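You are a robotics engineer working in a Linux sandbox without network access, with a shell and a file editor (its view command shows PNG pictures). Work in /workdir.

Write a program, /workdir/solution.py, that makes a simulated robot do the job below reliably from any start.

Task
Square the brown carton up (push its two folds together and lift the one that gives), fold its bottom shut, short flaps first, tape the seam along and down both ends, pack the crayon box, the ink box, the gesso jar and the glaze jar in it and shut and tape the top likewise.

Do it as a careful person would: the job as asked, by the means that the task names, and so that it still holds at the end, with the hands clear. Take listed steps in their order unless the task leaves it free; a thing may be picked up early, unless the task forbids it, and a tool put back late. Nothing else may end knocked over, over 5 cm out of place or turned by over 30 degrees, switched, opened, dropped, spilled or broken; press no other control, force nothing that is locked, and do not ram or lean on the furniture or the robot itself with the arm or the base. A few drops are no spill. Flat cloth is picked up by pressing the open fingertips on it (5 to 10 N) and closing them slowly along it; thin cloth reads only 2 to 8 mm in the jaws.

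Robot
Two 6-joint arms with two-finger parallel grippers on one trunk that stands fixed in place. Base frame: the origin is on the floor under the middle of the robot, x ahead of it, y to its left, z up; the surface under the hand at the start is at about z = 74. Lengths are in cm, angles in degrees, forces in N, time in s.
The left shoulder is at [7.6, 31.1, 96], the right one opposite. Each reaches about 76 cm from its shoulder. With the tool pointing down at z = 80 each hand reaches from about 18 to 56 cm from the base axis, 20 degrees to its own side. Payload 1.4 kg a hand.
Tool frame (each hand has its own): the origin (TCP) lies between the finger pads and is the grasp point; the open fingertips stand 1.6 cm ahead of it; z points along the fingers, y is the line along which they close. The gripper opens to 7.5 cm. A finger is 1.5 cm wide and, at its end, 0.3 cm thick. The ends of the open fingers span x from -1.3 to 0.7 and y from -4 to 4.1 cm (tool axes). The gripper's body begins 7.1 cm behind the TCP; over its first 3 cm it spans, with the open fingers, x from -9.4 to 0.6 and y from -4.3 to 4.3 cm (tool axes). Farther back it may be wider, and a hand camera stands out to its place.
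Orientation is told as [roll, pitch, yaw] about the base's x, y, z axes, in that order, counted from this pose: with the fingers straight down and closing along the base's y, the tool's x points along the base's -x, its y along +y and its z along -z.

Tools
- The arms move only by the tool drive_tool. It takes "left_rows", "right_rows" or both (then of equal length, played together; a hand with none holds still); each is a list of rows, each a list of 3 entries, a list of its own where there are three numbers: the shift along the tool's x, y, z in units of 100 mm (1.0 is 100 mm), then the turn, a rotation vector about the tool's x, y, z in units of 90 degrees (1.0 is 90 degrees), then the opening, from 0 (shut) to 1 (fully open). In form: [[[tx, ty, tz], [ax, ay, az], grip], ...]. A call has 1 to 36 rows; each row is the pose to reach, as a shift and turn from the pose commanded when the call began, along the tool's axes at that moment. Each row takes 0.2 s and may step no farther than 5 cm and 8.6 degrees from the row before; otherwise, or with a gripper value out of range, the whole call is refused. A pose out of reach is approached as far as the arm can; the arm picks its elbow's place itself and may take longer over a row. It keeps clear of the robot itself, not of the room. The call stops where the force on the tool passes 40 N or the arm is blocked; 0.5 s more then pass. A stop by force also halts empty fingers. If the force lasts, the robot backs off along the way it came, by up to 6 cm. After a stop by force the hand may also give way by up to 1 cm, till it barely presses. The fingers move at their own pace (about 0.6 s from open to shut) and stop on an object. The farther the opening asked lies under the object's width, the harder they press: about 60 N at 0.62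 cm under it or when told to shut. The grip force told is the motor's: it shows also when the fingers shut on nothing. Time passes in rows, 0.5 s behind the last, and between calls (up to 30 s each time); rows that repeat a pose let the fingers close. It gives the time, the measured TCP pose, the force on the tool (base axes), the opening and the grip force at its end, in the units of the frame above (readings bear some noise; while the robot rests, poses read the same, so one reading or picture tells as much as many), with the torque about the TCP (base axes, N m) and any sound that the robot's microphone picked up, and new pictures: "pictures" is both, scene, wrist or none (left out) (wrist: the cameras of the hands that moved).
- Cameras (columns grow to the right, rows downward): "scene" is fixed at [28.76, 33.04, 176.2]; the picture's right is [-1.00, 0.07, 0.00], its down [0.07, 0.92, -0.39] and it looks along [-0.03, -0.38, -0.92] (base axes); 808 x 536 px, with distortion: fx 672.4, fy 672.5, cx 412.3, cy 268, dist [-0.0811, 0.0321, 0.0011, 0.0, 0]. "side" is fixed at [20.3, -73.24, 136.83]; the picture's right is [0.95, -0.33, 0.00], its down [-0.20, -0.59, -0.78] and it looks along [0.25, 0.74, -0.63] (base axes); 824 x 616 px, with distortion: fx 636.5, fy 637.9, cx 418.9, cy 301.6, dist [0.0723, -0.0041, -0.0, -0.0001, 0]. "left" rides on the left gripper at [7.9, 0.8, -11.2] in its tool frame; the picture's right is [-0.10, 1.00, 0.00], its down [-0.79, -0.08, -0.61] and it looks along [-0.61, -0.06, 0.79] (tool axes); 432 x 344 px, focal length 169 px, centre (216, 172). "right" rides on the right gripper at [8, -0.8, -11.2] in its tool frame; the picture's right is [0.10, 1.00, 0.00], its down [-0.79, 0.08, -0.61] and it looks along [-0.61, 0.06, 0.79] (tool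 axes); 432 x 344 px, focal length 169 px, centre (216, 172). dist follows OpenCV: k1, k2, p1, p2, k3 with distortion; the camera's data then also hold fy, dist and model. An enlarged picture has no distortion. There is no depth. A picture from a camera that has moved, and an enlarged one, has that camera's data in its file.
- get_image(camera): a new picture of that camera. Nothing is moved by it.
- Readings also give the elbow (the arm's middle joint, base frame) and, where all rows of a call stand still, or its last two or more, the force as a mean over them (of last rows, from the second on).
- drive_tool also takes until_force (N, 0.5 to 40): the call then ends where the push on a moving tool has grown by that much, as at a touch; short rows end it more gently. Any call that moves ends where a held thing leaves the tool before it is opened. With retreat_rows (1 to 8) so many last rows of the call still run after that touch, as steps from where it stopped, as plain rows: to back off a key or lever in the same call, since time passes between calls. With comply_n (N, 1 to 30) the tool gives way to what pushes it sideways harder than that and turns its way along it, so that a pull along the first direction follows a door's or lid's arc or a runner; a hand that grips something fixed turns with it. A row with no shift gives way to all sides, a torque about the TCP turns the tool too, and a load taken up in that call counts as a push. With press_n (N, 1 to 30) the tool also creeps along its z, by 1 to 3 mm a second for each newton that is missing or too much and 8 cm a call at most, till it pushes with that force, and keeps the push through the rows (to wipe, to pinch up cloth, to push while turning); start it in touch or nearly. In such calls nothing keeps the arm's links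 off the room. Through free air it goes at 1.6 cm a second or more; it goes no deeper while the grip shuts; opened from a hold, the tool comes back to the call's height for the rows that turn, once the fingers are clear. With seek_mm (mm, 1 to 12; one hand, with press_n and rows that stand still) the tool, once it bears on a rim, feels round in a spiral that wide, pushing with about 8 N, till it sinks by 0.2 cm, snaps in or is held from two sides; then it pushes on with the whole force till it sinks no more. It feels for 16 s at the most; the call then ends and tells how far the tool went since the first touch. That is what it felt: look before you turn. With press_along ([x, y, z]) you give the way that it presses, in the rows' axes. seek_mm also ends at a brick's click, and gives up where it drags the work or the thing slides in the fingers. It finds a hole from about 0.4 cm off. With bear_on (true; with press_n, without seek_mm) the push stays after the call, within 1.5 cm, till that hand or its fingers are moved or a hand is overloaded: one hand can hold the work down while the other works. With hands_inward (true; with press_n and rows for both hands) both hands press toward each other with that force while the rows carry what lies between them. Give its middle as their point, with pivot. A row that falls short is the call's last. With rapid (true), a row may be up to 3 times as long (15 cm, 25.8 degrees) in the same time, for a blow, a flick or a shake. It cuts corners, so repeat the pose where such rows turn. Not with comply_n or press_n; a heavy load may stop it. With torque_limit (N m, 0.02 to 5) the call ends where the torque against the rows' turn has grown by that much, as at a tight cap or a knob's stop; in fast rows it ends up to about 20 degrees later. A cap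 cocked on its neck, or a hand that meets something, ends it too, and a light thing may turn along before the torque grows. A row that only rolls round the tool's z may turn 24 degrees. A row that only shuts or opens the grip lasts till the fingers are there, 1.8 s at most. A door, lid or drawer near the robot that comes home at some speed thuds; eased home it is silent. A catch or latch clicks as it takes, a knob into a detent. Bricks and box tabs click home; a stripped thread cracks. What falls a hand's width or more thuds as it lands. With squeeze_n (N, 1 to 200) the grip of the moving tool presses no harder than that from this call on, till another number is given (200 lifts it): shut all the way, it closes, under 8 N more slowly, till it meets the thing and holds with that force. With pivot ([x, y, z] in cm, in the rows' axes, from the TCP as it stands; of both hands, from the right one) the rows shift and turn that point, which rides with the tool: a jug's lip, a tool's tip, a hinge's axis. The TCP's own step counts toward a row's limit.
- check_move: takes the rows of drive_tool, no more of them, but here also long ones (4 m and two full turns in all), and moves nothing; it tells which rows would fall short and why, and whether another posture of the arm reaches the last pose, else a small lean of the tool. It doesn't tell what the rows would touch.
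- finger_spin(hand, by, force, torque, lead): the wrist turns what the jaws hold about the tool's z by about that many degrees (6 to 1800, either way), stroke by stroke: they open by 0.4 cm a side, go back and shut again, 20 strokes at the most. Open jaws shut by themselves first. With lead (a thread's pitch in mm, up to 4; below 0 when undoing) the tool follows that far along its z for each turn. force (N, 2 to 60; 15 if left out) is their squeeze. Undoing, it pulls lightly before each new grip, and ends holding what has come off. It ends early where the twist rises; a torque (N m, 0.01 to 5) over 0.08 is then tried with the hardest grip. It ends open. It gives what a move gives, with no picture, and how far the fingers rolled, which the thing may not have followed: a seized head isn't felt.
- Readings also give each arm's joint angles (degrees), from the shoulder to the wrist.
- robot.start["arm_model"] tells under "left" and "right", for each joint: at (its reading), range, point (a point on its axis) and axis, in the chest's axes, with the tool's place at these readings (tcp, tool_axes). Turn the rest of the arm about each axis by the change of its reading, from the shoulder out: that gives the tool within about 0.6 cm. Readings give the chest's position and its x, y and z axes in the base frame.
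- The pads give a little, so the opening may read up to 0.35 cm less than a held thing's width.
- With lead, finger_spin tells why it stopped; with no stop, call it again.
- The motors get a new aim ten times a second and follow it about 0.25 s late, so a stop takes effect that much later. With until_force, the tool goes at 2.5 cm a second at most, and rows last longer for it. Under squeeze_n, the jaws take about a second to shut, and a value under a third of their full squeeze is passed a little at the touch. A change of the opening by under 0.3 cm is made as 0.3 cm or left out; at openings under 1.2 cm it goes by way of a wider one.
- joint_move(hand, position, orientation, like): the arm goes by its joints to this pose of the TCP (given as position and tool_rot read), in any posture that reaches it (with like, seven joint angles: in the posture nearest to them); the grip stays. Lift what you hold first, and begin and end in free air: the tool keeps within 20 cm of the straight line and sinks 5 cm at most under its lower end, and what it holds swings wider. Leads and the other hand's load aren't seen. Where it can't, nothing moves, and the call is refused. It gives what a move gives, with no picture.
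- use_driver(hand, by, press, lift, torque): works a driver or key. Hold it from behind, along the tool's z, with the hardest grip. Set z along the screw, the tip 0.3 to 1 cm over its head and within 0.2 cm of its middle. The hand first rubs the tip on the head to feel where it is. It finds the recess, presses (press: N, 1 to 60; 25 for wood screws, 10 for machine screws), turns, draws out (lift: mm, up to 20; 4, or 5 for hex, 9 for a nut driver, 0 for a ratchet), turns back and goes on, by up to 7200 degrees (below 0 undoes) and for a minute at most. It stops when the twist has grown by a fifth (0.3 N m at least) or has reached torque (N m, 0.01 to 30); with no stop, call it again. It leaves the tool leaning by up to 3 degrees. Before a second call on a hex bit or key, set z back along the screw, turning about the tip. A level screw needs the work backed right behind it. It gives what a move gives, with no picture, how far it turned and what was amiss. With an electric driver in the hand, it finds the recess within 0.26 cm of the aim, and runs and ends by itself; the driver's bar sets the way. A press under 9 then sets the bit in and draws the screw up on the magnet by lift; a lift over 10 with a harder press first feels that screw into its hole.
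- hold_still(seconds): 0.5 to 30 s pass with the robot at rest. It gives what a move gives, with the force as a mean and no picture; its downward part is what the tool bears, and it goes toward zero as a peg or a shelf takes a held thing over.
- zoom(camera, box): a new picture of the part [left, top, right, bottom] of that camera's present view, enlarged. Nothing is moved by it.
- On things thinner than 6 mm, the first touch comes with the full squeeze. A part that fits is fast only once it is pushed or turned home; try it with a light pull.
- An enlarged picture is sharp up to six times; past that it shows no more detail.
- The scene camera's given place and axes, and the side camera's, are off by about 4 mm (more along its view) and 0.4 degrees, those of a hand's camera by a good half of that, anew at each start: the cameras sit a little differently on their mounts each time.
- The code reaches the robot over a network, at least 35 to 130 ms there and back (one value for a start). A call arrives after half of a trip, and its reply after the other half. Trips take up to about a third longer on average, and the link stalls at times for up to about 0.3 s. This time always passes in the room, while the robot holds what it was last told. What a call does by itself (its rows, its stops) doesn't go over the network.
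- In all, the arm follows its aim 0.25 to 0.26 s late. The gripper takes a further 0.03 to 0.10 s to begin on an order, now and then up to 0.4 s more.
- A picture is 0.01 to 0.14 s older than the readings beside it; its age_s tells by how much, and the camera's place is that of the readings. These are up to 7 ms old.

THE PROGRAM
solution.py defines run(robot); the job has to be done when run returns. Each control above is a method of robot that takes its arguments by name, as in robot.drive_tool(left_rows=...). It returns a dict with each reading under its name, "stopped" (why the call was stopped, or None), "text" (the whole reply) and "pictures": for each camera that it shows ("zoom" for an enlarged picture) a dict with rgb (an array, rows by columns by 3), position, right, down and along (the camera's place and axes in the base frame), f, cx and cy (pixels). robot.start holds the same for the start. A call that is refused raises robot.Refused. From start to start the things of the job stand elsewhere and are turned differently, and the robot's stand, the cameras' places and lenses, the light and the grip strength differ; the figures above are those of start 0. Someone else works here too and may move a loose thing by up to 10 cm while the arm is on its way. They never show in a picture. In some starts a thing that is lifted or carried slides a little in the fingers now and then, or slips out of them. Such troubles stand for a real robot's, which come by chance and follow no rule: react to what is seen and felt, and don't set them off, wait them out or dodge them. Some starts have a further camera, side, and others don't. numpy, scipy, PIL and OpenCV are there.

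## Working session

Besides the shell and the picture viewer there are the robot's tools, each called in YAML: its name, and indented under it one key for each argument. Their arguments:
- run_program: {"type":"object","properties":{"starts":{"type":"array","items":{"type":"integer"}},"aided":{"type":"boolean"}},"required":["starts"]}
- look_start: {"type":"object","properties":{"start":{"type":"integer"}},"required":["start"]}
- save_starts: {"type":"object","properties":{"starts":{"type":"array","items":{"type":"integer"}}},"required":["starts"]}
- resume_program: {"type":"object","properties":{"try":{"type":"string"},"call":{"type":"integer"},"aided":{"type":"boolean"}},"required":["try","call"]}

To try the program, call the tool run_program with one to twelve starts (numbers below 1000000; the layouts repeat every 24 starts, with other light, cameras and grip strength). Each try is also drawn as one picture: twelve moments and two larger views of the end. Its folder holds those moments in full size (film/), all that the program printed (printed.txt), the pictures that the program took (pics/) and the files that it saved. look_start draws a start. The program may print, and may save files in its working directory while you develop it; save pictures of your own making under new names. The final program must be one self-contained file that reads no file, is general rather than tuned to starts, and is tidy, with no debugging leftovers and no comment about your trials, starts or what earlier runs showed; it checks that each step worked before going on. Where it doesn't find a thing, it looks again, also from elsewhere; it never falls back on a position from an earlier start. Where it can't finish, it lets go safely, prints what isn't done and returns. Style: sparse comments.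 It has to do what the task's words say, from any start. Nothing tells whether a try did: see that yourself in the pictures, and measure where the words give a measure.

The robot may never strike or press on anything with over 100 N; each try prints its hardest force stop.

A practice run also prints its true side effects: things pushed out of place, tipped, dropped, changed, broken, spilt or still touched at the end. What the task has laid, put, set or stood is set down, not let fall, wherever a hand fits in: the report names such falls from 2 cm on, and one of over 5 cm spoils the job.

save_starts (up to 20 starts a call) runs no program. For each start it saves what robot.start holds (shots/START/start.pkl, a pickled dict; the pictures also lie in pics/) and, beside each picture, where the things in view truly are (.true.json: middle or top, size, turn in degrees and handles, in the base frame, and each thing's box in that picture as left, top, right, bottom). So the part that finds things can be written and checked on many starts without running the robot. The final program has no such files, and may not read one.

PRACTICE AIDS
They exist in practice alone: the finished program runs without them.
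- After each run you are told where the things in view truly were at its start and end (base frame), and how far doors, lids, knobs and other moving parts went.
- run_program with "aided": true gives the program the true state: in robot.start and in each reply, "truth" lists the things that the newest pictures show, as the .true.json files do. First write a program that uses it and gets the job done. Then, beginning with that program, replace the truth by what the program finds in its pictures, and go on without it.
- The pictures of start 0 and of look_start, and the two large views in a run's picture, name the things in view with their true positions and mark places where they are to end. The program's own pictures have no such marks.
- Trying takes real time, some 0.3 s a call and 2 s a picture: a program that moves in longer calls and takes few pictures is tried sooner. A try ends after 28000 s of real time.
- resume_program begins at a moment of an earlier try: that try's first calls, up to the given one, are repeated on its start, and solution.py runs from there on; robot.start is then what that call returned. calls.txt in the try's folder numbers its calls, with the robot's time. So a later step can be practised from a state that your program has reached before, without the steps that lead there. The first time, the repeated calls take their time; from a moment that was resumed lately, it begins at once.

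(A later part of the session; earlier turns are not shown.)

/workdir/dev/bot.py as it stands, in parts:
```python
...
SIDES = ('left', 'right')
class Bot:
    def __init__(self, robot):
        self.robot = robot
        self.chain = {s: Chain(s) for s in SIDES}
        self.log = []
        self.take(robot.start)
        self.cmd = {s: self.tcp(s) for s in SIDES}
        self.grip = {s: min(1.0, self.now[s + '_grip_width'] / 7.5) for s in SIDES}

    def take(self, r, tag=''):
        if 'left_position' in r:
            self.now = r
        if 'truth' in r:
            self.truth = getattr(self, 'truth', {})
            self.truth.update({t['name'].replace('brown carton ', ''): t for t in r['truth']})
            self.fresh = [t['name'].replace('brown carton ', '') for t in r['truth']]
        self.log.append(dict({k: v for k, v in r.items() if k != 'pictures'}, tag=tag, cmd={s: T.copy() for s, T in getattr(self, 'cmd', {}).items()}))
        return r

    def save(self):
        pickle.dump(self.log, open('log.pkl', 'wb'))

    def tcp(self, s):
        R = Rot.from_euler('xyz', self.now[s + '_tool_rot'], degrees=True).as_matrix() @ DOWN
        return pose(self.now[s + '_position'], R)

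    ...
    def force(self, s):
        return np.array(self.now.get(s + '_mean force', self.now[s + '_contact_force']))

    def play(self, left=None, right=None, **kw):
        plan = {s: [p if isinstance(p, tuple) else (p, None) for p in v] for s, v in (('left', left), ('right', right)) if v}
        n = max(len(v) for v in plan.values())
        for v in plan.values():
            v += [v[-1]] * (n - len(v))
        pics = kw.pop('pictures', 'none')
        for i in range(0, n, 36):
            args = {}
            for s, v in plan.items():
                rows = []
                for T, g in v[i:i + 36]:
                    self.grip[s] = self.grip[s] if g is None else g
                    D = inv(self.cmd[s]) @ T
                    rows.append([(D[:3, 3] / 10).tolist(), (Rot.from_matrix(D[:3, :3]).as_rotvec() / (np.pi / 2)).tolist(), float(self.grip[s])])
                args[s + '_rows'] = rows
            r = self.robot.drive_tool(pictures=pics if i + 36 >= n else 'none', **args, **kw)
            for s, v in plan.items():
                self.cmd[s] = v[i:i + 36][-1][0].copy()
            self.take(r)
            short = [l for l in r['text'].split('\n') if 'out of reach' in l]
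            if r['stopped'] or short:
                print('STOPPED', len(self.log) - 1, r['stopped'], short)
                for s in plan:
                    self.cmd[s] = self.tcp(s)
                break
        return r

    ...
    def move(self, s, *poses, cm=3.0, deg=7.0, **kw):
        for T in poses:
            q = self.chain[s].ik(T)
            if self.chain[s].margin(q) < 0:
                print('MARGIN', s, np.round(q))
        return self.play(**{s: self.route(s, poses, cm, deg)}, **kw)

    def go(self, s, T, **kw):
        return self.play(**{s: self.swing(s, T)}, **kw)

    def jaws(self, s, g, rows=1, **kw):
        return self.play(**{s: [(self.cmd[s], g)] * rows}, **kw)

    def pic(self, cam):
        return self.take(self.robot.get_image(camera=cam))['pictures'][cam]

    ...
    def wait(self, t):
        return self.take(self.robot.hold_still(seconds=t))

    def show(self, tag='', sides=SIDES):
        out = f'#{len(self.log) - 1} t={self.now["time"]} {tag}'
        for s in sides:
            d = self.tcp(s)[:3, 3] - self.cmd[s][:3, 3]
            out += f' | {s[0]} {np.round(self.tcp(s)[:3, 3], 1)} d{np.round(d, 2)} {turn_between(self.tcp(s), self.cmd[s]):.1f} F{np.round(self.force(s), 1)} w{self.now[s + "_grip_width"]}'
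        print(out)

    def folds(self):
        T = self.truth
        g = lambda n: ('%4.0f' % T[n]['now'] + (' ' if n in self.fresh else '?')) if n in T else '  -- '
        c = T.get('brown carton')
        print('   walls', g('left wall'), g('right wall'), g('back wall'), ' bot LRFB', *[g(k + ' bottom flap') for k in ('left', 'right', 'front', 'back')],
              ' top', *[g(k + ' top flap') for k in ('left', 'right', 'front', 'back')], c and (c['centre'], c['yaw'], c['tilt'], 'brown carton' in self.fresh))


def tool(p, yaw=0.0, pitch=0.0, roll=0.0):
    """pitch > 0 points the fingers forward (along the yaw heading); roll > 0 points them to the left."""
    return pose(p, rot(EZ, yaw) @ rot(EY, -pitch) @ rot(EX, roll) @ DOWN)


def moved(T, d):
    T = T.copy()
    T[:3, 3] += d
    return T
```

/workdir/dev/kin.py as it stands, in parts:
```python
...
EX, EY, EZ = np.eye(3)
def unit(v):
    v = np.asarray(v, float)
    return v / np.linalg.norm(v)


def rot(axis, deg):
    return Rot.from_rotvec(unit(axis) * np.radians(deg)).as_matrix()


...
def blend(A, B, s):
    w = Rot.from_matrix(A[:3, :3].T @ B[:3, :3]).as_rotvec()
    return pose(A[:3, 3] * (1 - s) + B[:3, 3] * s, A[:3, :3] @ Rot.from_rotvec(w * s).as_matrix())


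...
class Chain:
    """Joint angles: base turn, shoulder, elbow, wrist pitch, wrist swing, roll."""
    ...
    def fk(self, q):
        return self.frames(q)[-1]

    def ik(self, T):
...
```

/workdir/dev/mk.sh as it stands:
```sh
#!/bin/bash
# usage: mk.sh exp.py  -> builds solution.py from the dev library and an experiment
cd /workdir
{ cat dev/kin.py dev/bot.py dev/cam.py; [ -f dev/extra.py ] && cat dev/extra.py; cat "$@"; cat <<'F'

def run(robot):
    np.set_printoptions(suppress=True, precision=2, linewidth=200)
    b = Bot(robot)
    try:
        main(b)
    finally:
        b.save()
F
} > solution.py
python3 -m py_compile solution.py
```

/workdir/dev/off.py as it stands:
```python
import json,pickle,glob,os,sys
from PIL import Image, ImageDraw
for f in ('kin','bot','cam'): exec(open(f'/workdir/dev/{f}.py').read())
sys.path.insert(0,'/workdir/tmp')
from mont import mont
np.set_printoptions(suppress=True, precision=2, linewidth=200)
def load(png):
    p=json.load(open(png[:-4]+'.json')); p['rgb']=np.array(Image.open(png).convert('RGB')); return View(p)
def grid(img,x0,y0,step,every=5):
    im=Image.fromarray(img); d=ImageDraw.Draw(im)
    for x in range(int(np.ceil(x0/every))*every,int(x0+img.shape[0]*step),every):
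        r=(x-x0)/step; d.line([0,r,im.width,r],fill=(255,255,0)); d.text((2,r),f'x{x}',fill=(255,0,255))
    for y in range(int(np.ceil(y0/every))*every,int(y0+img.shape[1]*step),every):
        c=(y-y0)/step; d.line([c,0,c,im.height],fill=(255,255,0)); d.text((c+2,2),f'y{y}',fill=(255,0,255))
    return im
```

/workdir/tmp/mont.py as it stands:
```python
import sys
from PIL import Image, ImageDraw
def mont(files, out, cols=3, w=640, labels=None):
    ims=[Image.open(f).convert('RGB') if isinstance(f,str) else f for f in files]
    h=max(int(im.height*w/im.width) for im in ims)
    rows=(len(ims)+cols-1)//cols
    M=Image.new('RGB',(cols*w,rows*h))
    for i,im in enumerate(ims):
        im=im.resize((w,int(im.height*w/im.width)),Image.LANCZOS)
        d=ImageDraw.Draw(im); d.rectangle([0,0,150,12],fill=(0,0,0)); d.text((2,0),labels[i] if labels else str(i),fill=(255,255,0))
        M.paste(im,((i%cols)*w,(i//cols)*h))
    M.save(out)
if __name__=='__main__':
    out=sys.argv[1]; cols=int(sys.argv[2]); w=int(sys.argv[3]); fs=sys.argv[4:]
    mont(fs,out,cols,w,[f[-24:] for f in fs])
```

View /workdir/tmp/m1.png

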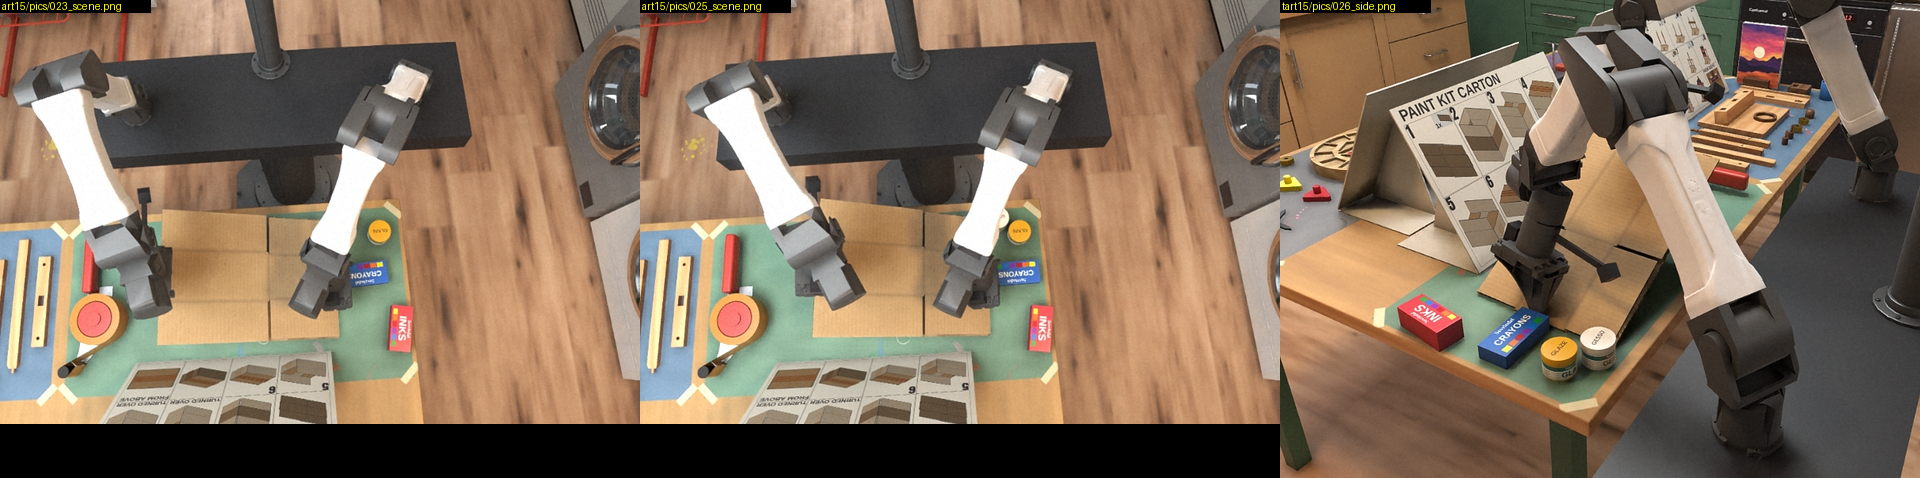

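```bash
cd /workdir; cat >> dev/kin.py <<'E'

    def jacobian(self, q):
        """Tool motion (cm, radians) per radian of each joint."""
        T = self.fk(q)
        J = np.zeros((6, 6))
        for i in range(6):
            U = self.fk(q + np.eye(6)[i] * 0.01)
            J[:3, i] = U[:3, 3] - T[:3, 3]
            J[3:, i] = Rot.from_matrix(U[:3, :3] @ T[:3, :3].T).as_rotvec()
        return J / np.radians(0.01)
E
python3 - <<'E'
exec(open('dev/off.py').read())
L=pickle.load(open('runs/007_start15/log.pkl','rb'))
for r in L[2:13]:
    if 'left_position' not in r: continue
    for s in SIDES:
        c=Chain(s); q=np.delete(r[s+'_joint angles'],2); dq=np.radians(q-c.ik(r['cmd'][s]))
        W=np.r_[np.array(r[s+'_contact_force'])/100,r[s+'_torque']]
        tau=c.jacobian(q).T@W
        print(s[0],'dq',np.degrees(dq),'tau',tau,'k',np.round(tau/dq))
E
```

```text
l dq [-0.13  0.02 -0.09  0.9   1.76 -0.15] tau [-0.97 -0.24  0.35  0.4   0.39 -0.14] k [ 435. -749. -229.   26.   13.   53.]
r dq [-0.06 -0.05 -0.17  0.4   2.36 -1.03] tau [-1.43  0.03  0.19  0.12  0.69 -0.22] k [1272.  -33.  -62.   18.   17.   12.]
l dq [-0.13  0.02 -0.09  1.    1.96 -0.15] tau [-1.36 -0.48  0.25  0.45  0.56 -0.18] k [  610. -1502.  -167.    26.    16.    70.]
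r dq [-0.22  0.02 -0.13  0.37  2.58 -1.28] tau [-1.48 -0.21  0.07  0.15  0.73 -0.25] k [ 380. -564.  -34.   24.   16.   11.]
l dq [-0.13  0.02 -0.09  1.2   2.26 -0.35] tau [-1.04 -0.29  0.33  0.44  0.43 -0.14] k [ 466. -898. -219.   21.   11.   23.]
r dq [-0.07  0.38 -0.34  0.45  2.83 -1.32] tau [-1.79  0.09  0.07  0.02  0.87 -0.24] k [1502.   13.  -12.    3.   18.   10.]
l dq [-0.13  0.02 -0.09  1.3   2.36 -0.35] tau [-1.79 -0.14  0.62  0.62  0.75 -0.24] k [ 805. -428. -411.   27.   18.   39.]
r dq [-0.17  0.32 -0.31  0.48  2.76 -1.51] tau [-1.86  0.11  0.02 -0.04  0.85 -0.25] k [634.  20.  -3.  -4.  18.   9.]
l dq [-0.23  0.02 -0.09  1.7   2.96 -0.65] tau [-1.67 -0.55 -0.17  0.11  0.69 -0.2 ] k [  421. -1733.   111.     4.    13.    18.]
r dq [-0.32  0.32 -0.06  0.7   3.56 -1.73] tau [-1.96  0.33  0.54  0.28  0.94 -0.28] k [ 355.   60. -508.   23.   15.    9.]
l dq [-0.43  0.12  0.01  3.1   4.76 -1.35] tau [-2.62  0.75  1.24  0.76  1.07 -0.34] k [ 350.  365. 5479.   14.   13.   14.]
r dq [-0.4   0.22 -0.25  1.88  5.64 -2.45] tau [-2.69 -0.08  0.41  0.45  1.35 -0.4 ] k [383. -22. -93.  14.  14.   9.]
l dq [-0.63  0.22  0.01  4.4   7.16 -2.15] tau [-3.94  0.83  1.27  0.75  1.64 -0.44] k [ 360.  218. 5584.   10.   13.   12.]
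r dq [-0.68 -0.25 -0.08  4.81  9.23 -3.74] tau [-3.89 -0.75  0.79  1.3   1.98 -0.54] k [ 327.  174. -568.   16.   12.    8.]
l dq [-1.03  0.32  0.21  6.2  10.16 -3.25] tau [-5.89  2.37  2.98  1.54  2.41 -0.67] k [328. 427. 803.  14.  14.  12.]
r dq [-0.99 -0.45 -0.34  9.33 13.55 -4.26] tau [-6.05 -2.63  0.58  2.47  2.99 -0.71] k [352. 339. -99.  15.  13.   9.]
l dq [-1.13  0.42  0.21  7.1  11.86 -3.85] tau [-7.44  2.91  3.55  1.79  2.96 -0.82] k [378. 398. 956.  14.  14.  12.]
r dq [-1.25 -0.66  0.05 12.6  15.71 -4.79] tau [-7.56 -3.54  0.51  3.09  3.69 -0.78] k [347. 307. 535.  14.  13.   9.]
l dq [-0.73  0.22  0.11  6.6   9.96 -3.75] tau [-4.33 -0.87  1.05  1.4   2.08 -0.61] k [ 341. -230.  533.   12.   12.    9.]
r dq [-0.4  -0.01 -0.13  3.31  5.19 -1.86] tau [-1.88 -0.62 -0.19  0.33  0.97 -0.24] k [ 270. 4893.   84.    6.   11.    7.]
```

```bash
cd /workdir; cat >> dev/kin.py <<'E'

    STIFF = np.array([350.0, 350, 350, 13.5, 13.5, 10])

    def pushing(self, T, force, point=(0, 0, 1.0)):
        """The command under which the soft arm stands at T while it pushes with that force at a point of the tool."""
        q = self.ik(T)
        load = np.r_[force, np.cross(T[:3, :3] @ point, force)] * [1, 1, 1, 1, 1, 1] / 100
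        return self.fk(q + np.degrees(self.jacobian(q).T @ load / self.STIFF))
E
cat > dev/e2.py <<'E'
def main(b):
    b.pic('scene')
    L=tool([44,7.7,75.95],pitch=15); R=tool([42,-30.5,75.8],pitch=10)
    for F in (3,6,10,14,18,22,26,30,34):
        l=b.chain['left'].pushing(L,[0,-F,0]); r=b.chain['right'].pushing(R,[0,F,0])
        b.play(left=[blend(b.cmd['left'],l,s) for s in (.25,.5,.75,1,1,1)], right=[blend(b.cmd['right'],r,s) for s in (.25,.5,.75,1,1,1)])
        b.show(f'F={F}'); T=b.truth; print('   ',T['left wall']['now'],T['back wall']['now'],T['back wall']['centre'],T['brown carton']['centre'],T['brown carton']['tilt'])
        if T['left wall']['now']>10: break
    b.pic('side'); b.pic('scene'); b.folds()
E
dev/mk.sh dev/e2.py
```

```text
(no output)
```

resume_program:
  try: "runs/006_start15"
  call: 10
  aided: true

```text
start 15: the program ran to its end; ended at 33 s after 12 calls; force stops 0; side effects: kit carton back is still touched; kit carton left is still touched; picture: runs/008_start15/film.png
truly, at the start (base frame, cm): brown carton middle [44.0, -3.5, 74.2], turned -90.0 degrees; crayon box middle [43.5, 17.5, 75.2], turned -87.0 degrees; brown carton inside top [39.5, -3.5, 82.3], turned -90.0 degrees; ink box middle [55.8, 24.6, 75.8], turned -10.0 degrees; gesso jar middle [31.4, 11.0, 76.0], turned -83.0 degrees; glaze jar middle [34.5, 22.0, 76.0], turned -90.0 degrees; brown carton left bottom flap middle [35.3, -0.5, 74.8], turned to 0.0 degrees (shut 90.0, open 0.0); brown carton front bottom flap middle [34.9, -3.5, 74.2], turned to 0.0 degrees (shut 90.0, open 0.0); brown carton back bottom flap middle [34.9, -19.5, 75.1], turned to 0.0 degrees (shut 90.0, open 0.0); brown carton left wall middle [44.0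, -0.5, 74.8], turned to 2.0 degrees (shut 90.0, open 0.0); brown carton back wall middle [44.0, -19.5, 75.1], turned to 178.0 degrees (shut 90.0, open 0.0); brown carton left top flap middle [52.7, -0.5, 74.8], turned to 0.0 degrees (shut 90.0, open 0.0); brown carton front top flap middle [53.1, -3.5, 74.2], turned to 0.0 degrees (shut 90.0, open 0.0); brown carton back top flap middle [53.1, -19.5, 75.1], turned to 0.0 degrees (shut 90.0, open 0.0); leaflet middle [69.1, -11.5, 87.3], turned -90.0 degrees
truly, at the end (base frame, cm): brown carton middle [45.2, -3.3, 74.2], turned -95.0 degrees; crayon box middle [43.5, 17.5, 75.2], turned -87.0 degrees; brown carton inside top [40.8, -2.9, 82.4], turned -95.0 degrees; ink box middle [55.8, 24.6, 75.8], turned -10.0 degrees; gesso jar middle [31.4, 11.0, 76.0], turned -83.0 degrees; glaze jar middle [34.5, 22.0, 76.0], turned -90.0 degrees; brown carton left wall middle [45.5, -0.3, 74.8], turned to 2.0 degrees (shut 90.0, open 0.0); brown carton right bottom flap middle [34.7, -21.4, 74.5], turned to -0.0 degrees (shut 90.0, open 0.0); brown carton left bottom flap middle [36.8, 0.5, 74.8], turned to 0.0 degrees (shut 90.0, open 0.0); brown carton back wall middle [43.7, -19.2, 75.1], turned to 178.0 degrees (shut 90.0, open 0.0); brown carton left top flap middle [54.2, -1.1, 74.8], turned to 0.0 degrees (shut 90.0, open 0.0); brown carton back bottom flap middle [34.6, -18.3, 75.1], turned to 0.0 degrees (shut 90.0, open 0.0); red tape gun middle [46.3, -41.0, 76.9], turned 0.0 degrees; brown carton front bottom flap middle [36.1, -2.4, 74.2], turned to 0.1 degrees (shut 90.0, open 0.0); brown carton front top flap middle [54.3, -4.1, 74.2], turned to 0.3 degrees (shut 90.0, open 0.0); brown carton back top flap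 middle [52.8, -20.1, 75.1], turned to 0.0 degrees (shut 90.0, open 0.0)
truly, parts that move: brown carton left bottom flap turns from 90 (shut) to 0 (open) degrees: 0 at the start, 0 to 0 on the way, 0 at the end; brown carton front bottom flap turns from 90 (shut) to 0 (open) degrees: 0 at the start, 0 to 0.1 on the way, 0.1 at the end; brown carton back bottom flap turns from 90 (shut) to 0 (open) degrees: 0 at the start, 0 to 0 on the way, 0 at the end; brown carton left wall turns from 90 (shut) to 0 (open) degrees: 2 at the start, 2 to 2.1 on the way, 2 at the end; brown carton back wall turns from 90 (shut) to 0 (open) degrees: 178 at the start, 178 to 178 on the way, 178 at the end; brown carton left top flap turns from 90 (shut) to 0 (open) degrees: 0 at the start, 0 to 0 on the way, 0 at the end; brown carton front top flap turns from 90 (shut) to 0 (open) degrees: 0 at the start, 0 to 0.3 on the way, 0.3 at the end; brown carton back top flap turns from 90 (shut) to 0 (open) degrees: 0 at the start, 0 to 0 on the way, 0 at the end
#2 t=18.5 F=3 | l [44.   7.5 76. ] d[-0.25  0.9  -0.11] 2.6 F[-0.9  3.6  0. ] w0.0 | r [ 42.  -30.3  75.8] d[-0.01 -0.58 -0.  ] 1.9 F[ 0.  -2.7 -0. ] w0.0
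    2.0 178.0 [44.1, -19.1, 75.2] [44.1, -3.1, 74.2] 0
#3 t=20.2 F=6 | l [44.2  7.4 76. ] d[-0.38  1.88 -0.3 ] 5.1 F[0.8 4.7 1.4] w0.0 | r [ 41.8 -30.2  75.8] d[-0.13 -1.33 -0.09] 3.9 F[-1.  -5.4 -0.2] w0.0
    2.0 178.0 [44.0, -19.1, 75.1] [44.2, -3.1, 74.2] 0
#4 t=22.0 F=10 | l [44.4  7.3 76. ] d[-0.57  3.16 -0.62] 8.4 F[-0.2  9.1  1.2] w0.0 | r [ 41.8 -30.1  75.8] d[-0.12 -2.32 -0.15] 6.8 F[-0.  -9.1 -0.1] w0.0
    2.1 178.0 [44.0, -19.1, 75.2] [44.3, -3.1, 74.2] 0
#5 t=23.7 F=14 | l [44.6  7.2 76. ] d[-0.73  4.43 -1.02] 11.6 F[ 1.  12.   1.6] w0.0 | r [ 41.8 -29.9  75.8] d[-0.1  -3.22 -0.33] 9.7 F[ -1.4 -12.   -0.2] w0.0
    2.0 178.0 [44.0, -19.1, 75.1] [44.4, -3.1, 74.2] 0
#6 t=25.5 F=18 | l [44.8  7.  76.1] d[-0.82  5.63 -1.41] 14.9 F[ 0.5 16.5 -0.7] w0.0 | r [ 41.4 -29.8  75.7] d[-0.34 -4.2  -0.59] 12.6 F[ -1.5 -16.4  -0.5] w0.0
    2.0 178.0 [43.9, -19.1, 75.1] [44.5, -3.2, 74.2] 0
#7 t=27.2 F=22 | l [45.   6.8 76.2] d[-0.77  6.77 -1.94] 18.0 F[ 1.2 20.7 -0.5] w0.0 | r [ 41.3 -29.7  75.7] d[-0.39 -5.12 -0.86] 15.5 F[ -1.1 -20.4  -0.2] w0.0
    2.0 178.0 [43.9, -19.2, 75.1] [44.7, -3.2, 74.2] 0
#8 t=29.0 F=26 | l [45.3  6.6 76.3] d[-0.69  7.91 -2.47] 21.3 F[ 1.1 23.8 -0.6] w0.0 | r [ 41.  -29.6  75.7] d[-0.57 -6.07 -1.22] 18.2 F[ -3.6 -23.    0.3] w0.0
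    2.0 178.0 [43.8, -19.2, 75.1] [44.8, -3.2, 74.3] 0
#9 t=30.8 F=30 | l [45.7  6.5 76.4] d[-0.44  9.06 -3.07] 24.4 F[ 4.6 25.5 -0.7] w0.0 | r [ 40.8 -29.4  75.7] d[-0.69 -6.92 -1.56] 21.0 F[ -2.1 -26.3  -0.6] w0.0
    2.0 178.0 [43.7, -19.2, 75.1] [45.0, -3.2, 74.3] 0
STOPPED 10 stopped in row 6 (right hand): the arm was blocked (hand on something outside); the commanded pose is now the measured one []
#10 t=32.6 F=34 | l [45.6  7.4 76.1] d[0. 0. 0.] 0.0 F[ 4.2 29.8 -0.6] w0.0 | r [ 40.4 -30.2  75.8] d[0. 0. 0.] 0.0 F[ -4.2 -29.8   0.1] w0.0
    2.0 178.0 [43.7, -19.2, 75.1] [45.2, -3.3, 74.2] 0
   walls    2     2   178   bot LRFB    0    -0     0     0   top    0    --     0    --  ([45.2, -3.3, 74.2], -95.0, 0, True)
```

```bash
cd /workdir; cat > dev/e2.py <<'E'
def main(b):
    b.pic('scene')
    def step(tag,F,lift,rl,rr,n=5):
        a=np.arcsin(lift/38.); short=38*(1-np.cos(a))
        d=np.array([0,np.cos(a),-np.sin(a)])
        zl=max(-lift,0); zr=max(lift,0)
        def T(p,pitch,roll):
            U=tool(p,pitch=pitch); U[:3,:3]=rot(EX,roll)@U[:3,:3]
            return moved(U,-1.0*U[:3,2]+[0,0,-1.0])
        L=T([43.5,7.8-short*(lift<0),75.95+zl],15,-np.degrees(a)-rl); R=T([43.5,-30.6+short*(lift>0),75.8+zr],10,-np.degrees(a)+rr)
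        l=b.chain['left'].pushing(L,-F*d); r=b.chain['right'].pushing(R,F*d)
        S=list(np.linspace(0,1,n+1)[1:])+[1,1]
        b.play(left=[blend(b.cmd['left'],l,s) for s in S], right=[blend(b.cmd['right'],r,s) for s in S])
        T=b.truth; print(tag,F,lift,rl,rr,'|',T['left wall']['now'],T['back wall']['centre'],T['brown carton']['centre'],T['brown carton']['tilt'],T['brown carton']['yaw'],b.force('left'),b.force('right'))
        if T['left wall']['now']>8:
            b.pic('side'); b.pic('scene'); b.folds(); return True
    for args in [(8,0,0,0),(16,0,0,0),(24,0,0,0),(24,1,0,0),(24,3,0,0),(24,3,5,5),(24,3,10,10),(24,3,15,15),(24,3,15,5),(24,3,15,-5),(24,3,5,-5),(24,3,-5,-5),(24,3,-5,5),(24,3,-5,15),(24,0,5,5),(24,-1,5,5),(24,-3,5,5),(24,-3,12,12),(24,-6,12,12),(24,-6,0,0)]:
        if step('',*args): break
    b.pic('side'); b.pic('scene')
E
dev/mk.sh dev/e2.py
```

```text
(no output)
```

resume_program:
  try: "runs/006_start15"
  call: 10
  aided: true

```text
start 15: the program ran to its end; ended at 31 s after 12 calls; force stops 0; side effects: kit carton is still touched; kit carton right is still touched; kit carton left is still touched; picture: runs/009_start15/film.png
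truly, at the start (base frame, cm): brown carton middle [44.0, -3.5, 74.2], turned -90.0 degrees; crayon box middle [43.5, 17.5, 75.2], turned -87.0 degrees; brown carton inside top [39.5, -3.5, 82.3], turned -90.0 degrees; ink box middle [55.8, 24.6, 75.8], turned -10.0 degrees; gesso jar middle [31.4, 11.0, 76.0], turned -83.0 degrees; glaze jar middle [34.5, 22.0, 76.0], turned -90.0 degrees; brown carton left bottom flap middle [35.3, -0.5, 74.8], turned to 0.0 degrees (shut 90.0, open 0.0); brown carton front bottom flap middle [34.9, -3.5, 74.2], turned to 0.0 degrees (shut 90.0, open 0.0); brown carton back bottom flap middle [34.9, -19.5, 75.1], turned to 0.0 degrees (shut 90.0, open 0.0); brown carton left wall middle [44.0, -0.5, 74.8], turned to 2.0 degrees (shut 90.0, open 0.0); brown carton back wall middle [44.0, -19.5, 75.1], turned to 178.0 degrees (shut 90.0, open 0.0); brown carton left top flap middle [52.7, -0.5, 74.8], turned to 0.0 degrees (shut 90.0, open 0.0); brown carton front top flap middle [53.1, -3.5, 74.2], turned to 0.0 degrees (shut 90.0, open 0.0); brown carton back top flap middle [53.1, -19.5, 75.1], turned to 0.0 degrees (shut 90.0, open 0.0); leaflet middle [69.1, -11.5, 87.3], turned -90.0 degrees
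truly, at the end (base frame, cm): brown carton middle [44.4, -3.2, 74.2], turned -89.0 degrees; crayon box middle [43.5, 17.5, 75.2], turned -87.0 degrees; brown carton inside top [39.9, -3.3, 82.4], turned -89.0 degrees; ink box middle [55.8, 24.6, 75.8], turned -10.0 degrees; gesso jar middle [31.4, 11.0, 76.0], turned -83.0 degrees; glaze jar middle [34.5, 22.0, 76.0], turned -90.0 degrees; brown carton left wall middle [44.3, 0.0, 76.4], turned to 12.9 degrees (shut 90.0, open 0.0); brown carton right bottom flap middle [36.0, -22.2, 76.0], turned to -0.0 degrees (shut 90.0, open 0.0); brown carton back wall middle [44.7, -18.8, 78.1], turned to 167.1 degrees (shut 90.0, open 0.0); brown carton left bottom flap middle [35.6, -0.1, 76.4], turned to 0.0 degrees (shut 90.0, open 0.0); brown carton left top flap middle [53.0, 0.2, 76.4], turned to 0.0 degrees (shut 90.0, open 0.0); red tape gun middle [46.3, -41.0, 76.9], turned 0.0 degrees; brown carton back bottom flap middle [35.6, -19.0, 78.1], turned to 0.0 degrees (shut 90.0, open 0.0); brown carton front bottom flap middle [35.2, -3.4, 74.2], turned to 0.0 degrees (shut 90.0, open 0.0); brown carton front top flap middle [53.5, -3.0, 74.2], turned to 0.1 degrees (shut 90.0, open 0.0); brown carton back top flap middle [53.8, -18.6, 78.1], turned to 0.0 degrees (shut 90.0, open 0.0)
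truly, parts that move: brown carton left bottom flap turns from 90 (shut) to 0 (open) degrees: 0 at the start, 0 to 0 on the way, 0 at the end; brown carton front bottom flap turns from 90 (shut) to 0 (open) degrees: 0 at the start, 0 to 0 on the way, 0 at the end; brown carton back bottom flap turns from 90 (shut) to 0 (open) degrees: 0 at the start, 0 to 0 on the way, 0 at the end; brown carton left wall turns from 90 (shut) to 0 (open) degrees: 2 at the start, 2 to 12.9 on the way, 12.9 at the end; brown carton back wall turns from 90 (shut) to 0 (open) degrees: 178 at the start, 167.1 to 178 on the way, 167.1 at the end; brown carton left top flap turns from 90 (shut) to 0 (open) degrees: 0 at the start, 0 to 0 on the way, 0 at the end; brown carton front top flap turns from 90 (shut) to 0 (open) degrees: 0 at the start, 0 to 0.1 on the way, 0.1 at the end; brown carton back top flap turns from 90 (shut) to 0 (open) degrees: 0 at the start, 0 to 0 on the way, 0 at the end
 8 0 0 0 | 2.0 [44.9, -19.1, 75.1] [44.3, -3.1, 74.2] 0 -88.0 [1.73 6.8  1.43] [-1.32 -7.2   0.  ]
 16 0 0 0 | 2.0 [44.9, -19.1, 75.1] [44.3, -3.1, 74.2] 0 -88.0 [-0.32 14.59  2.18] [ -0.2  -14.56   0.13]
 24 0 0 0 | 2.0 [44.9, -19.1, 75.1] [44.4, -3.1, 74.2] 0 -88.0 [ 0.34 21.84  0.13] [  0.28 -21.32   0.22]
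 24 1 0 0 | 2.0 [44.8, -19.0, 75.7] [44.4, -3.0, 74.4] 1 -88.0 [ 0.16 20.96  0.47] [ -0.25 -21.17  -0.47]
 24 3 0 0 | 2.1 [44.9, -18.9, 77.1] [44.4, -3.0, 75.0] 4 -88.0 [ 2.21 19.37 -1.18] [ -0.73 -20.94   0.72]
 24 3 5 5 | 2.1 [44.8, -18.9, 77.2] [44.4, -3.0, 75.0] 4 -88.0 [ 1.83 19.77  1.8 ] [ -0.38 -19.88   1.15]
 24 3 10 10 | 12.9 [44.7, -18.8, 78.1] [44.4, -3.2, 74.2] 0 -89.0 [ 0.9  19.05 -2.05] [ -1.88 -18.56   1.91]
   walls   13    13   167   bot LRFB    0    -0     0     0   top    0    --     0    --  ([44.4, -3.2, 74.2], -89.0, 0, True)
```

```bash
cd /workdir; cat > dev/e2.py <<'E'
def main(b):
    b.pic('scene')
    def T(p,pitch,roll,along=1.0):
        U=tool([0,0,0],pitch=pitch); U[:3,:3]=rot(EX,roll)@U[:3,:3]
        return moved(U,np.array(p)-along*U[:3,2])
    yA=7.7
    def poses(deg,tau,back=0):
        a=np.radians(deg)
        C=np.array([44.5,yA-22-16*np.cos(a),74.35+16*np.sin(a)]); A=np.array([44.5,yA,74.35])
        d=unit(A-C); F=min(20,tau/(22*16*np.sin(a)/np.linalg.norm(A-C)))
        rr=np.interp(deg,[13,50,90,130],[6,0,-15,-30]); rl=np.interp(deg,[13,60,90,130],[14,14,25,50])
        L=T(A+[0,0.3,0.2+rl*0.008],15,-rl,1.0); R=T(C-d*(0.5+back),10,rr,np.interp(deg,[13,40],[0.6,0]))
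        return b.chain['left'].pushing(L,-F*d),b.chain['right'].pushing(R,F*d),d
    b.cmd['left'],b.cmd['right'],_=poses(13,38)
    a0=13
    for a1 in (20,30,45,60,75,90,105,120):
        P=[poses(a,38) for a in np.linspace(a0,a1,8)[1:]]; P+=P[-1:]*2
        b.play(left=[p[0] for p in P],right=[p[1] for p in P],pictures='scene' if a1 in (60,90,120) else 'none')
        t=b.truth; a=np.radians(t['left wall']['now']); F=-(b.force('right')@P[-1][2])
        print(a1,t['left wall']['now'],t['brown carton']['centre'],t['brown carton']['tilt'],t['brown carton']['yaw'],b.force('left'),b.force('right'),'tau %.1f'%(F*22*16*np.sin(a)/np.hypot(22+16*np.cos(a),16*np.sin(a))))
        a0=a1
    b.pic('side')
    for a1 in (110,100,90,80,60,40):
        P=[poses(a,10) for a in np.linspace(a0,a1,8)[1:]]; P+=P[-1:]*2
        b.play(left=[p[0] for p in P],right=[p[1] for p in P])
        t=b.truth; a=np.radians(t['left wall']['now']); F=-(b.force('right')@P[-1][2])
        print(a1,t['left wall']['now'],t['brown carton']['centre'],t['brown carton']['tilt'],t['brown carton']['yaw'],b.force('left'),b.force('right'),'tau %.1f'%(F*22*16*np.sin(a)/np.hypot(22+16*np.cos(a),16*np.sin(a))))
        a0=a1
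    b.wait(5); b.folds(); b.wait(20); b.folds()
    b.pic('side'); b.pic('scene')
E
dev/mk.sh dev/e2.py; cat runs/009_start15/calls.txt | tr '\n' ';'
```

```text
1 4.0 s drive_tool;2 5.2 s drive_tool;3 7.4 s drive_tool;4 8.5 s drive_tool;5 9.3 s drive_tool;6 11.6 s drive_tool;7 12.8 s drive_tool;8 13.5 s drive_tool;9 15.1 s drive_tool;10 16.6 s drive_tool;11 16.7 s get_image;12 18.7 s drive_tool;13 20.6 s drive_tool;14 22.6 s drive_tool;15 24.6 s drive_tool;16 26.5 s drive_tool;17 28.5 s drive_tool;18 30.4 s drive_tool;19 30.5 s get_image;20 30.5 s get_image;21 30.6 s get_image;22 30.7 s get_image;
```

```bash
cd /workdir; cat > dev/mk.py <<'E'
#!/usr/bin/env python3
"""mk.py exp.py [try call]: builds solution.py from the dev library and an experiment."""
import sys,os,pickle,py_compile,numpy as np
os.chdir('/workdir')
src=''.join(open(f'dev/{f}.py').read()+'\n' for f in ('kin','bot','cam','extra') if os.path.exists(f'dev/{f}.py'))+open(sys.argv[1]).read()
init='None'; base=0; parent=None
if len(sys.argv)>2:
    t,call=sys.argv[2],int(sys.argv[3]); base=call; parent=t
    while True:
        L=pickle.load(open(t+'/log.pkl','rb'))
        b0=L[0].get('base',10 if t[5:8] in('007','008','009') else 0)
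        if call>b0 or not L[0].get('parent'): break
        t=L[0]['parent']
    e=L[call-b0]
    init=repr(dict(cmd={s:T.tolist() for s,T in e['cmd'].items()},grip=e.get('grip',dict(left=0,right=0)),mem=e.get('mem',{})))
src+=f'''

def run(robot):
    np.set_printoptions(suppress=True, precision=2, linewidth=200)
    from numpy import array
    b = Bot(robot)
    b.base = {base}
    b.log[0].update(base={base}, parent={parent!r})
    init = {init}
    if init:
        b.cmd = {{s: np.array(T) for s, T in init['cmd'].items()}}
        b.grip = init['grip']
        b.mem = init['mem']
    try:
        main(b)
    finally:
        b.save()
'''
open('solution.py','w').write(src); py_compile.compile('solution.py',doraise=True)
E
chmod +x dev/mk.py; rm dev/mk.sh
python3 - <<'E'
s=open('/workdir/dev/bot.py').read()
s=s.replace("self.log = []\n","self.log = []\n        self.mem = {}\n        self.base = 0\n")
s=s.replace("tag=tag, cmd=","tag=tag, grip=dict(getattr(self, 'grip', {})), mem={k: (v.tolist() if hasattr(v, 'tolist') else v) for k, v in self.mem.items()}, cmd=")
s=s.replace("""                    self.cmd[s] = self.tcp(s)
                break""","""                    self.cmd[s] = self.tcp(s)
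                self.log[-1]['cmd'] = {s: T.copy() for s, T in self.cmd.items()}
                break""")
s=s.replace("f'#{len(self.log) - 1} t","f'#{self.base + len(self.log) - 1} t").replace("print('STOPPED', len(self.log) - 1, r['stopped'], short)","print('STOPPED', self.base + len(self.log) - 1, (r['stopped'] or '')[:75], short)")
open('/workdir/dev/bot.py','w').write(s)
E
sed -i "/b.cmd\['left'\],b.cmd\['right'\],_=poses/d" dev/e2.py; dev/mk.py dev/e2.py runs/009_start15 18
```

```text
(no output)
```

resume_program:
  try: "runs/009_start15"
  call: 18
  aided: true

```text
start 15: the program ran to its end; ended at 88 s after 20 calls; force stops 0; side effects: kit carton right is still touched; kit carton back is still touched; picture: runs/010_start15/film.png
truly, at the start (base frame, cm): brown carton middle [44.0, -3.5, 74.2], turned -90.0 degrees; crayon box middle [43.5, 17.5, 75.2], turned -87.0 degrees; brown carton inside top [39.5, -3.5, 82.3], turned -90.0 degrees; ink box middle [55.8, 24.6, 75.8], turned -10.0 degrees; gesso jar middle [31.4, 11.0, 76.0], turned -83.0 degrees; glaze jar middle [34.5, 22.0, 76.0], turned -90.0 degrees; brown carton left bottom flap middle [35.3, -0.5, 74.8], turned to 0.0 degrees (shut 90.0, open 0.0); brown carton front bottom flap middle [34.9, -3.5, 74.2], turned to 0.0 degrees (shut 90.0, open 0.0); brown carton back bottom flap middle [34.9, -19.5, 75.1], turned to 0.0 degrees (shut 90.0, open 0.0); brown carton left wall middle [44.0, -0.5, 74.8], turned to 2.0 degrees (shut 90.0, open 0.0); brown carton back wall middle [44.0, -19.5, 75.1], turned to 178.0 degrees (shut 90.0, open 0.0); brown carton left top flap middle [52.7, -0.5, 74.8], turned to 0.0 degrees (shut 90.0, open 0.0); brown carton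 front top flap middle [53.1, -3.5, 74.2], turned to 0.0 degrees (shut 90.0, open 0.0); brown carton back top flap middle [53.1, -19.5, 75.1], turned to 0.0 degrees (shut 90.0, open 0.0); leaflet middle [69.1, -11.5, 87.3], turned -90.0 degrees
truly, at the end (base frame, cm): brown carton middle [45.5, -6.9, 74.2], turned -85.0 degrees; crayon box middle [43.5, 17.5, 75.2], turned -87.0 degrees; ink box middle [55.8, 24.6, 75.8], turned -10.0 degrees; gesso jar middle [31.4, 11.0, 76.0], turned -83.0 degrees; glaze jar middle [34.5, 22.0, 76.0], turned -90.0 degrees; brown carton right wall middle [46.6, -20.4, 81.9], turned to 72.2 degrees (shut 90.0, open 0.0); brown carton right bottom flap middle [37.9, -21.2, 81.9], turned to -0.0 degrees (shut 90.0, open 0.0); brown carton left wall middle [44.7, 1.9, 82.0], turned to 72.2 degrees (shut 90.0, open 0.0); brown carton left bottom flap middle [36.0, 1.1, 82.0], turned to 0.0 degrees (shut 90.0, open 0.0); brown carton left top flap middle [53.5, 2.5, 82.0], turned to 1.4 degrees (shut 90.0, open 0.0); brown carton right top flap middle [55.3, -19.7, 81.9], turned to -0.0 degrees (shut 90.0, open 0.0); brown carton back wall middle [45.9, -11.7, 89.8], turned to 107.8 degrees (shut 90.0, open 0.0); brown carton back bottom flap middle [36.8, -12.5, 89.8], turned to 0.0 degrees (shut 90.0, open 0.0); brown carton front bottom flap middle [36.4, -7.6, 74.2], turned to 0.5 degrees (shut 90.0, open 0.0); brown carton front top flap middle [54.6, -6.1, 74.2], turned to -0.0 degrees (shut 90.0, open 0.0); red tape gun middle [46.3, -41.0, 76.9], turned 0.0 degrees
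truly, parts that move: brown carton left bottom flap turns from 90 (shut) to 0 (open) degrees: 0 at the start, 0 to 0 on the way, 0 at the end; brown carton front bottom flap turns from 90 (shut) to 0 (open) degrees: 0 at the start, 0 to 0.5 on the way, 0.5 at the end; brown carton back bottom flap turns from 90 (shut) to 0 (open) degrees: 0 at the start, 0 to 0 on the way, 0 at the end; brown carton left wall turns from 90 (shut) to 0 (open) degrees: 2 at the start, 2 to 127.9 on the way, 72.2 at the end; brown carton back wall turns from 90 (shut) to 0 (open) degrees: 178 at the start, 52.1 to 178 on the way, 107.8 at the end; brown carton left top flap turns from 90 (shut) to 0 (open) degrees: 0 at the start, 0 to 3.3 on the way, 1.4 at the end; brown carton front top flap turns from 90 (shut) to 0 (open) degrees: 0 at the start, -0.2 to 1.2 on the way, -0 at the end; brown carton back top flap turns from 90 (shut) to 0 (open) degrees: 0 at the start, -0.3 to 0 on the way, -0.3 at the end
20 17.7 [45.3, -3.1, 74.2] 0 -88.0 [ 0.9  10.12  3.52] [  0.59 -10.07   0.73] tau 28.7
30 26.7 [45.4, -3.1, 74.2] 0 -88.0 [0.03 7.09 0.8 ] [ 0.9  -7.29  1.05] tau 31.4
45 41.1 [45.4, -3.2, 74.2] 0 -87.0 [0.45 5.51 1.7 ] [-1.23 -6.26  2.42] tau 43.5
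60 55.4 [45.4, -3.2, 74.2] 0 -87.0 [-0.17  4.49  2.42] [-1.52 -6.38  4.54] tau 66.0
75 71.2 [45.4, -3.2, 74.3] 0 -87.0 [1.51 3.79 4.14] [-1.64 -4.91  6.83] tau 82.5
90 89.0 [45.5, -3.2, 74.3] 1 -87.0 [0.88 3.51 1.25] [-1.48 -2.33  5.64] tau 66.7
105 105.5 [45.7, -3.8, 74.4] 1 -86.0 [1.04 4.97 1.16] [-2.44 -4.54  3.3 ] tau 80.7
STOPPED 27  ['right hand out of reach, approached as far as the arm can: row 6 (row 6: joint 4 at its end (1 is at the shoulder); short by 0.7 cm and 1.0 degrees)']
120 123.5 [46.1, -4.8, 74.9] 3 -86.0 [ 1.4  3.4 -0.4] [-3.2 -4.7  0.8] tau 61.1
STOPPED 29  ['right hand out of reach, approached as far as the arm can: row 1 (row 1: joint 4 at its end (1 is at the shoulder); short by 0.9 cm and 1.0 degrees)']
110 127.9 [46.1, -5.5, 74.9] 4 -85.0 [ 1.1  3.5 -0.3] [ 2.4 -0.7  2.2] tau 31.6
100 119.1 [45.6, -6.8, 74.9] 4 -85.0 [ 0.92  2.1  -1.66] [1.2  0.04 3.08] tau 29.6
90 110.6 [45.5, -7.0, 74.6] 2 -85.0 [-0.09  1.87 -1.36] [ 1.95 -0.1   2.5 ] tau 23.0
80 101.5 [45.5, -7.0, 74.2] 0 -85.0 [-0.08  0.43 -0.36] [1.28 0.4  1.26] tau 4.8
60 86.3 [45.5, -6.9, 74.2] 0 -85.0 [-0.93  0.39  0.35] [1.19 0.42 0.07] tau -4.4
40 72.8 [45.5, -6.9, 74.2] 0 -85.0 [-0.45  0.37  0.31] [ 0.58 -0.95  2.88] tau 19.0
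   walls   73    73   107   bot LRFB    0    -0     0     0   top    1    -0    -0    -0? ([45.5, -6.9, 74.2], -85.0, 0, True)
   walls   72    72   108   bot LRFB    0    -0     0     0   top    1    -0    -0    -0? ([45.5, -6.9, 74.2], -85.0, 0, True)
```

```bash
cd /workdir; python3 tmp/mont.py tmp/m1.png 3 640 $(ls runs/010_start15/pics/*.png | tail -6)
```

```text
(no output)
```

View /workdir/tmp/m1.png

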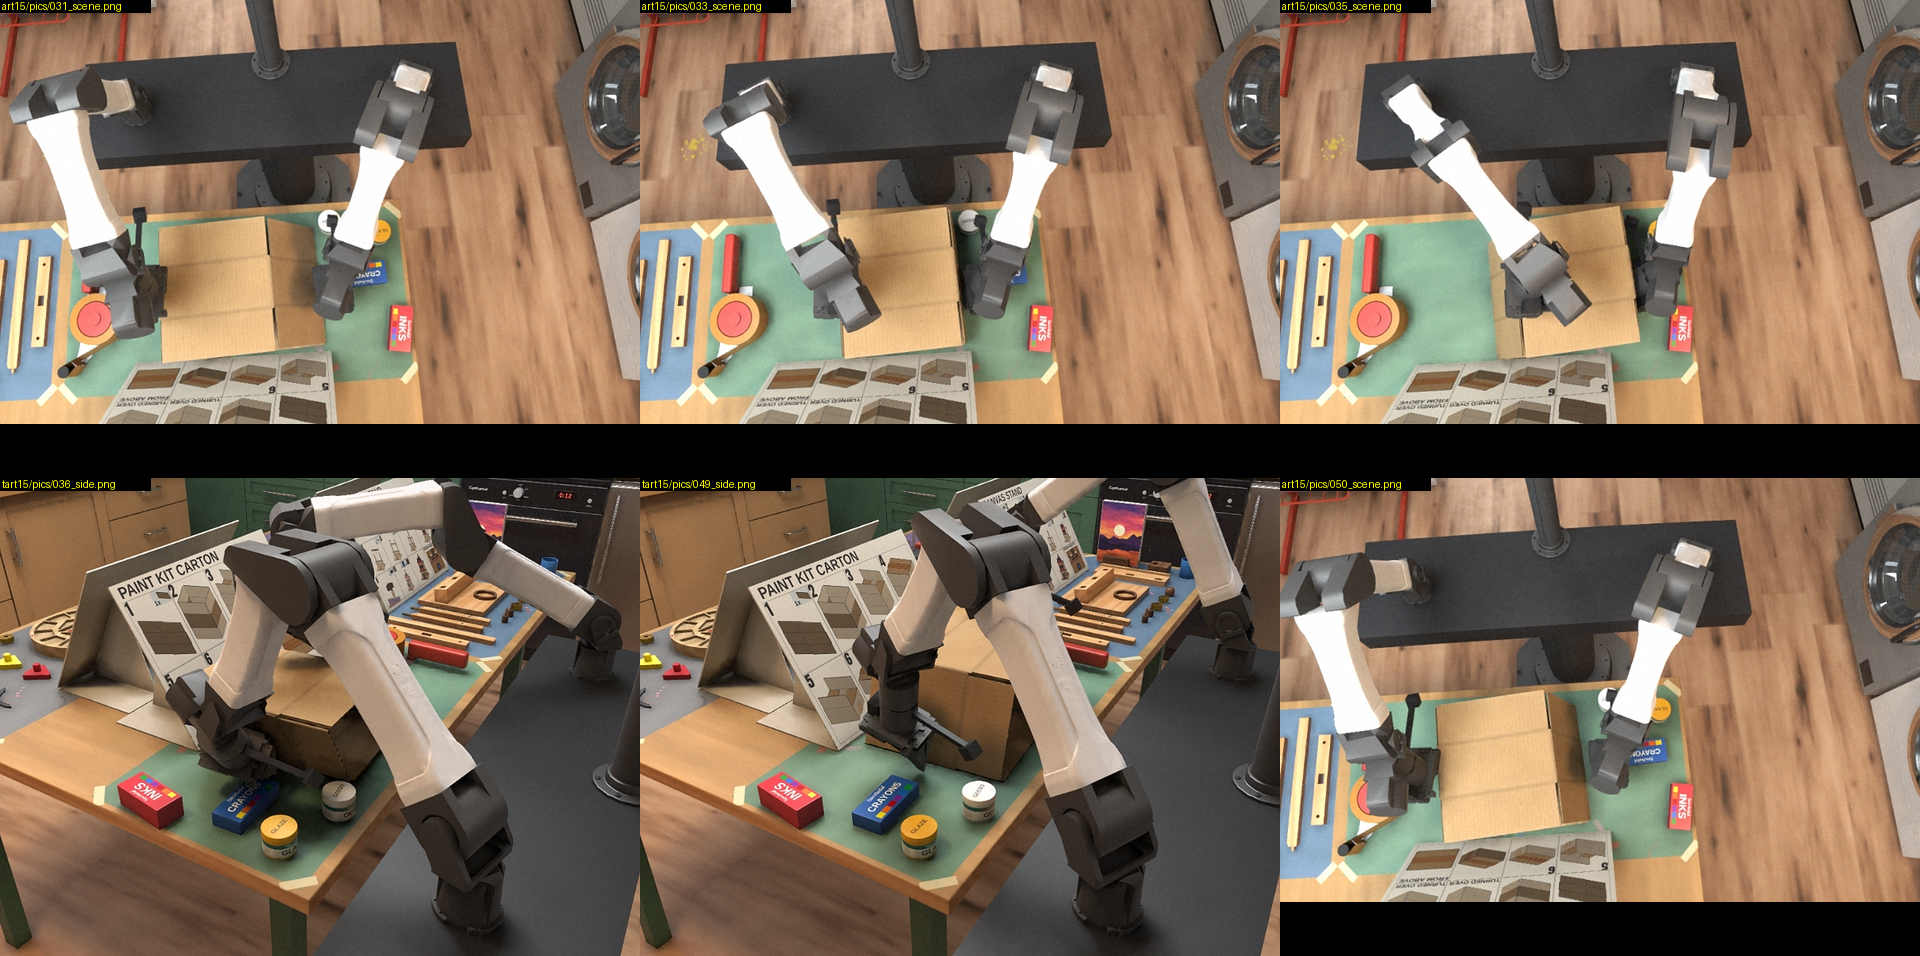

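```bash
cd /workdir; tail -8 runs/010_start15/calls.txt | tr '\n' ';'; cat > dev/e2.py <<'E'
def main(b):
    b.pic('scene')
    for i in range(3):
        b.move('right', moved(b.cmd['right'],[-0.7,-3,1.5]), cm=0.5); b.show('out',['right']); b.folds()
    b.move('right', moved(b.cmd['right'],[-5,-3,6])); b.folds()
    b.move('left', moved(b.cmd['left'],[-4,10,12])); b.folds()
    b.wait(10); b.folds()
    b.pic('scene'); b.pic('side')
    # views of the gripper
    b.go('left', tool([38,35,92],yaw=0,pitch=0))
    b.pic('side')
    b.go('left', tool([45,25,100],yaw=0,pitch=90))
    b.pic('scene'); b.pic('side')
    b.jaws('left',1,4)
    b.pic('scene'); b.pic('side')
E
dev/mk.py dev/e2.py runs/010_start15 36
```

```text
31 54.6 s drive_tool;32 57.0 s drive_tool;33 59.3 s drive_tool;34 61.7 s drive_tool;35 67.2 s hold_still;36 87.8 s hold_still;37 87.8 s get_image;38 87.9 s get_image;
```

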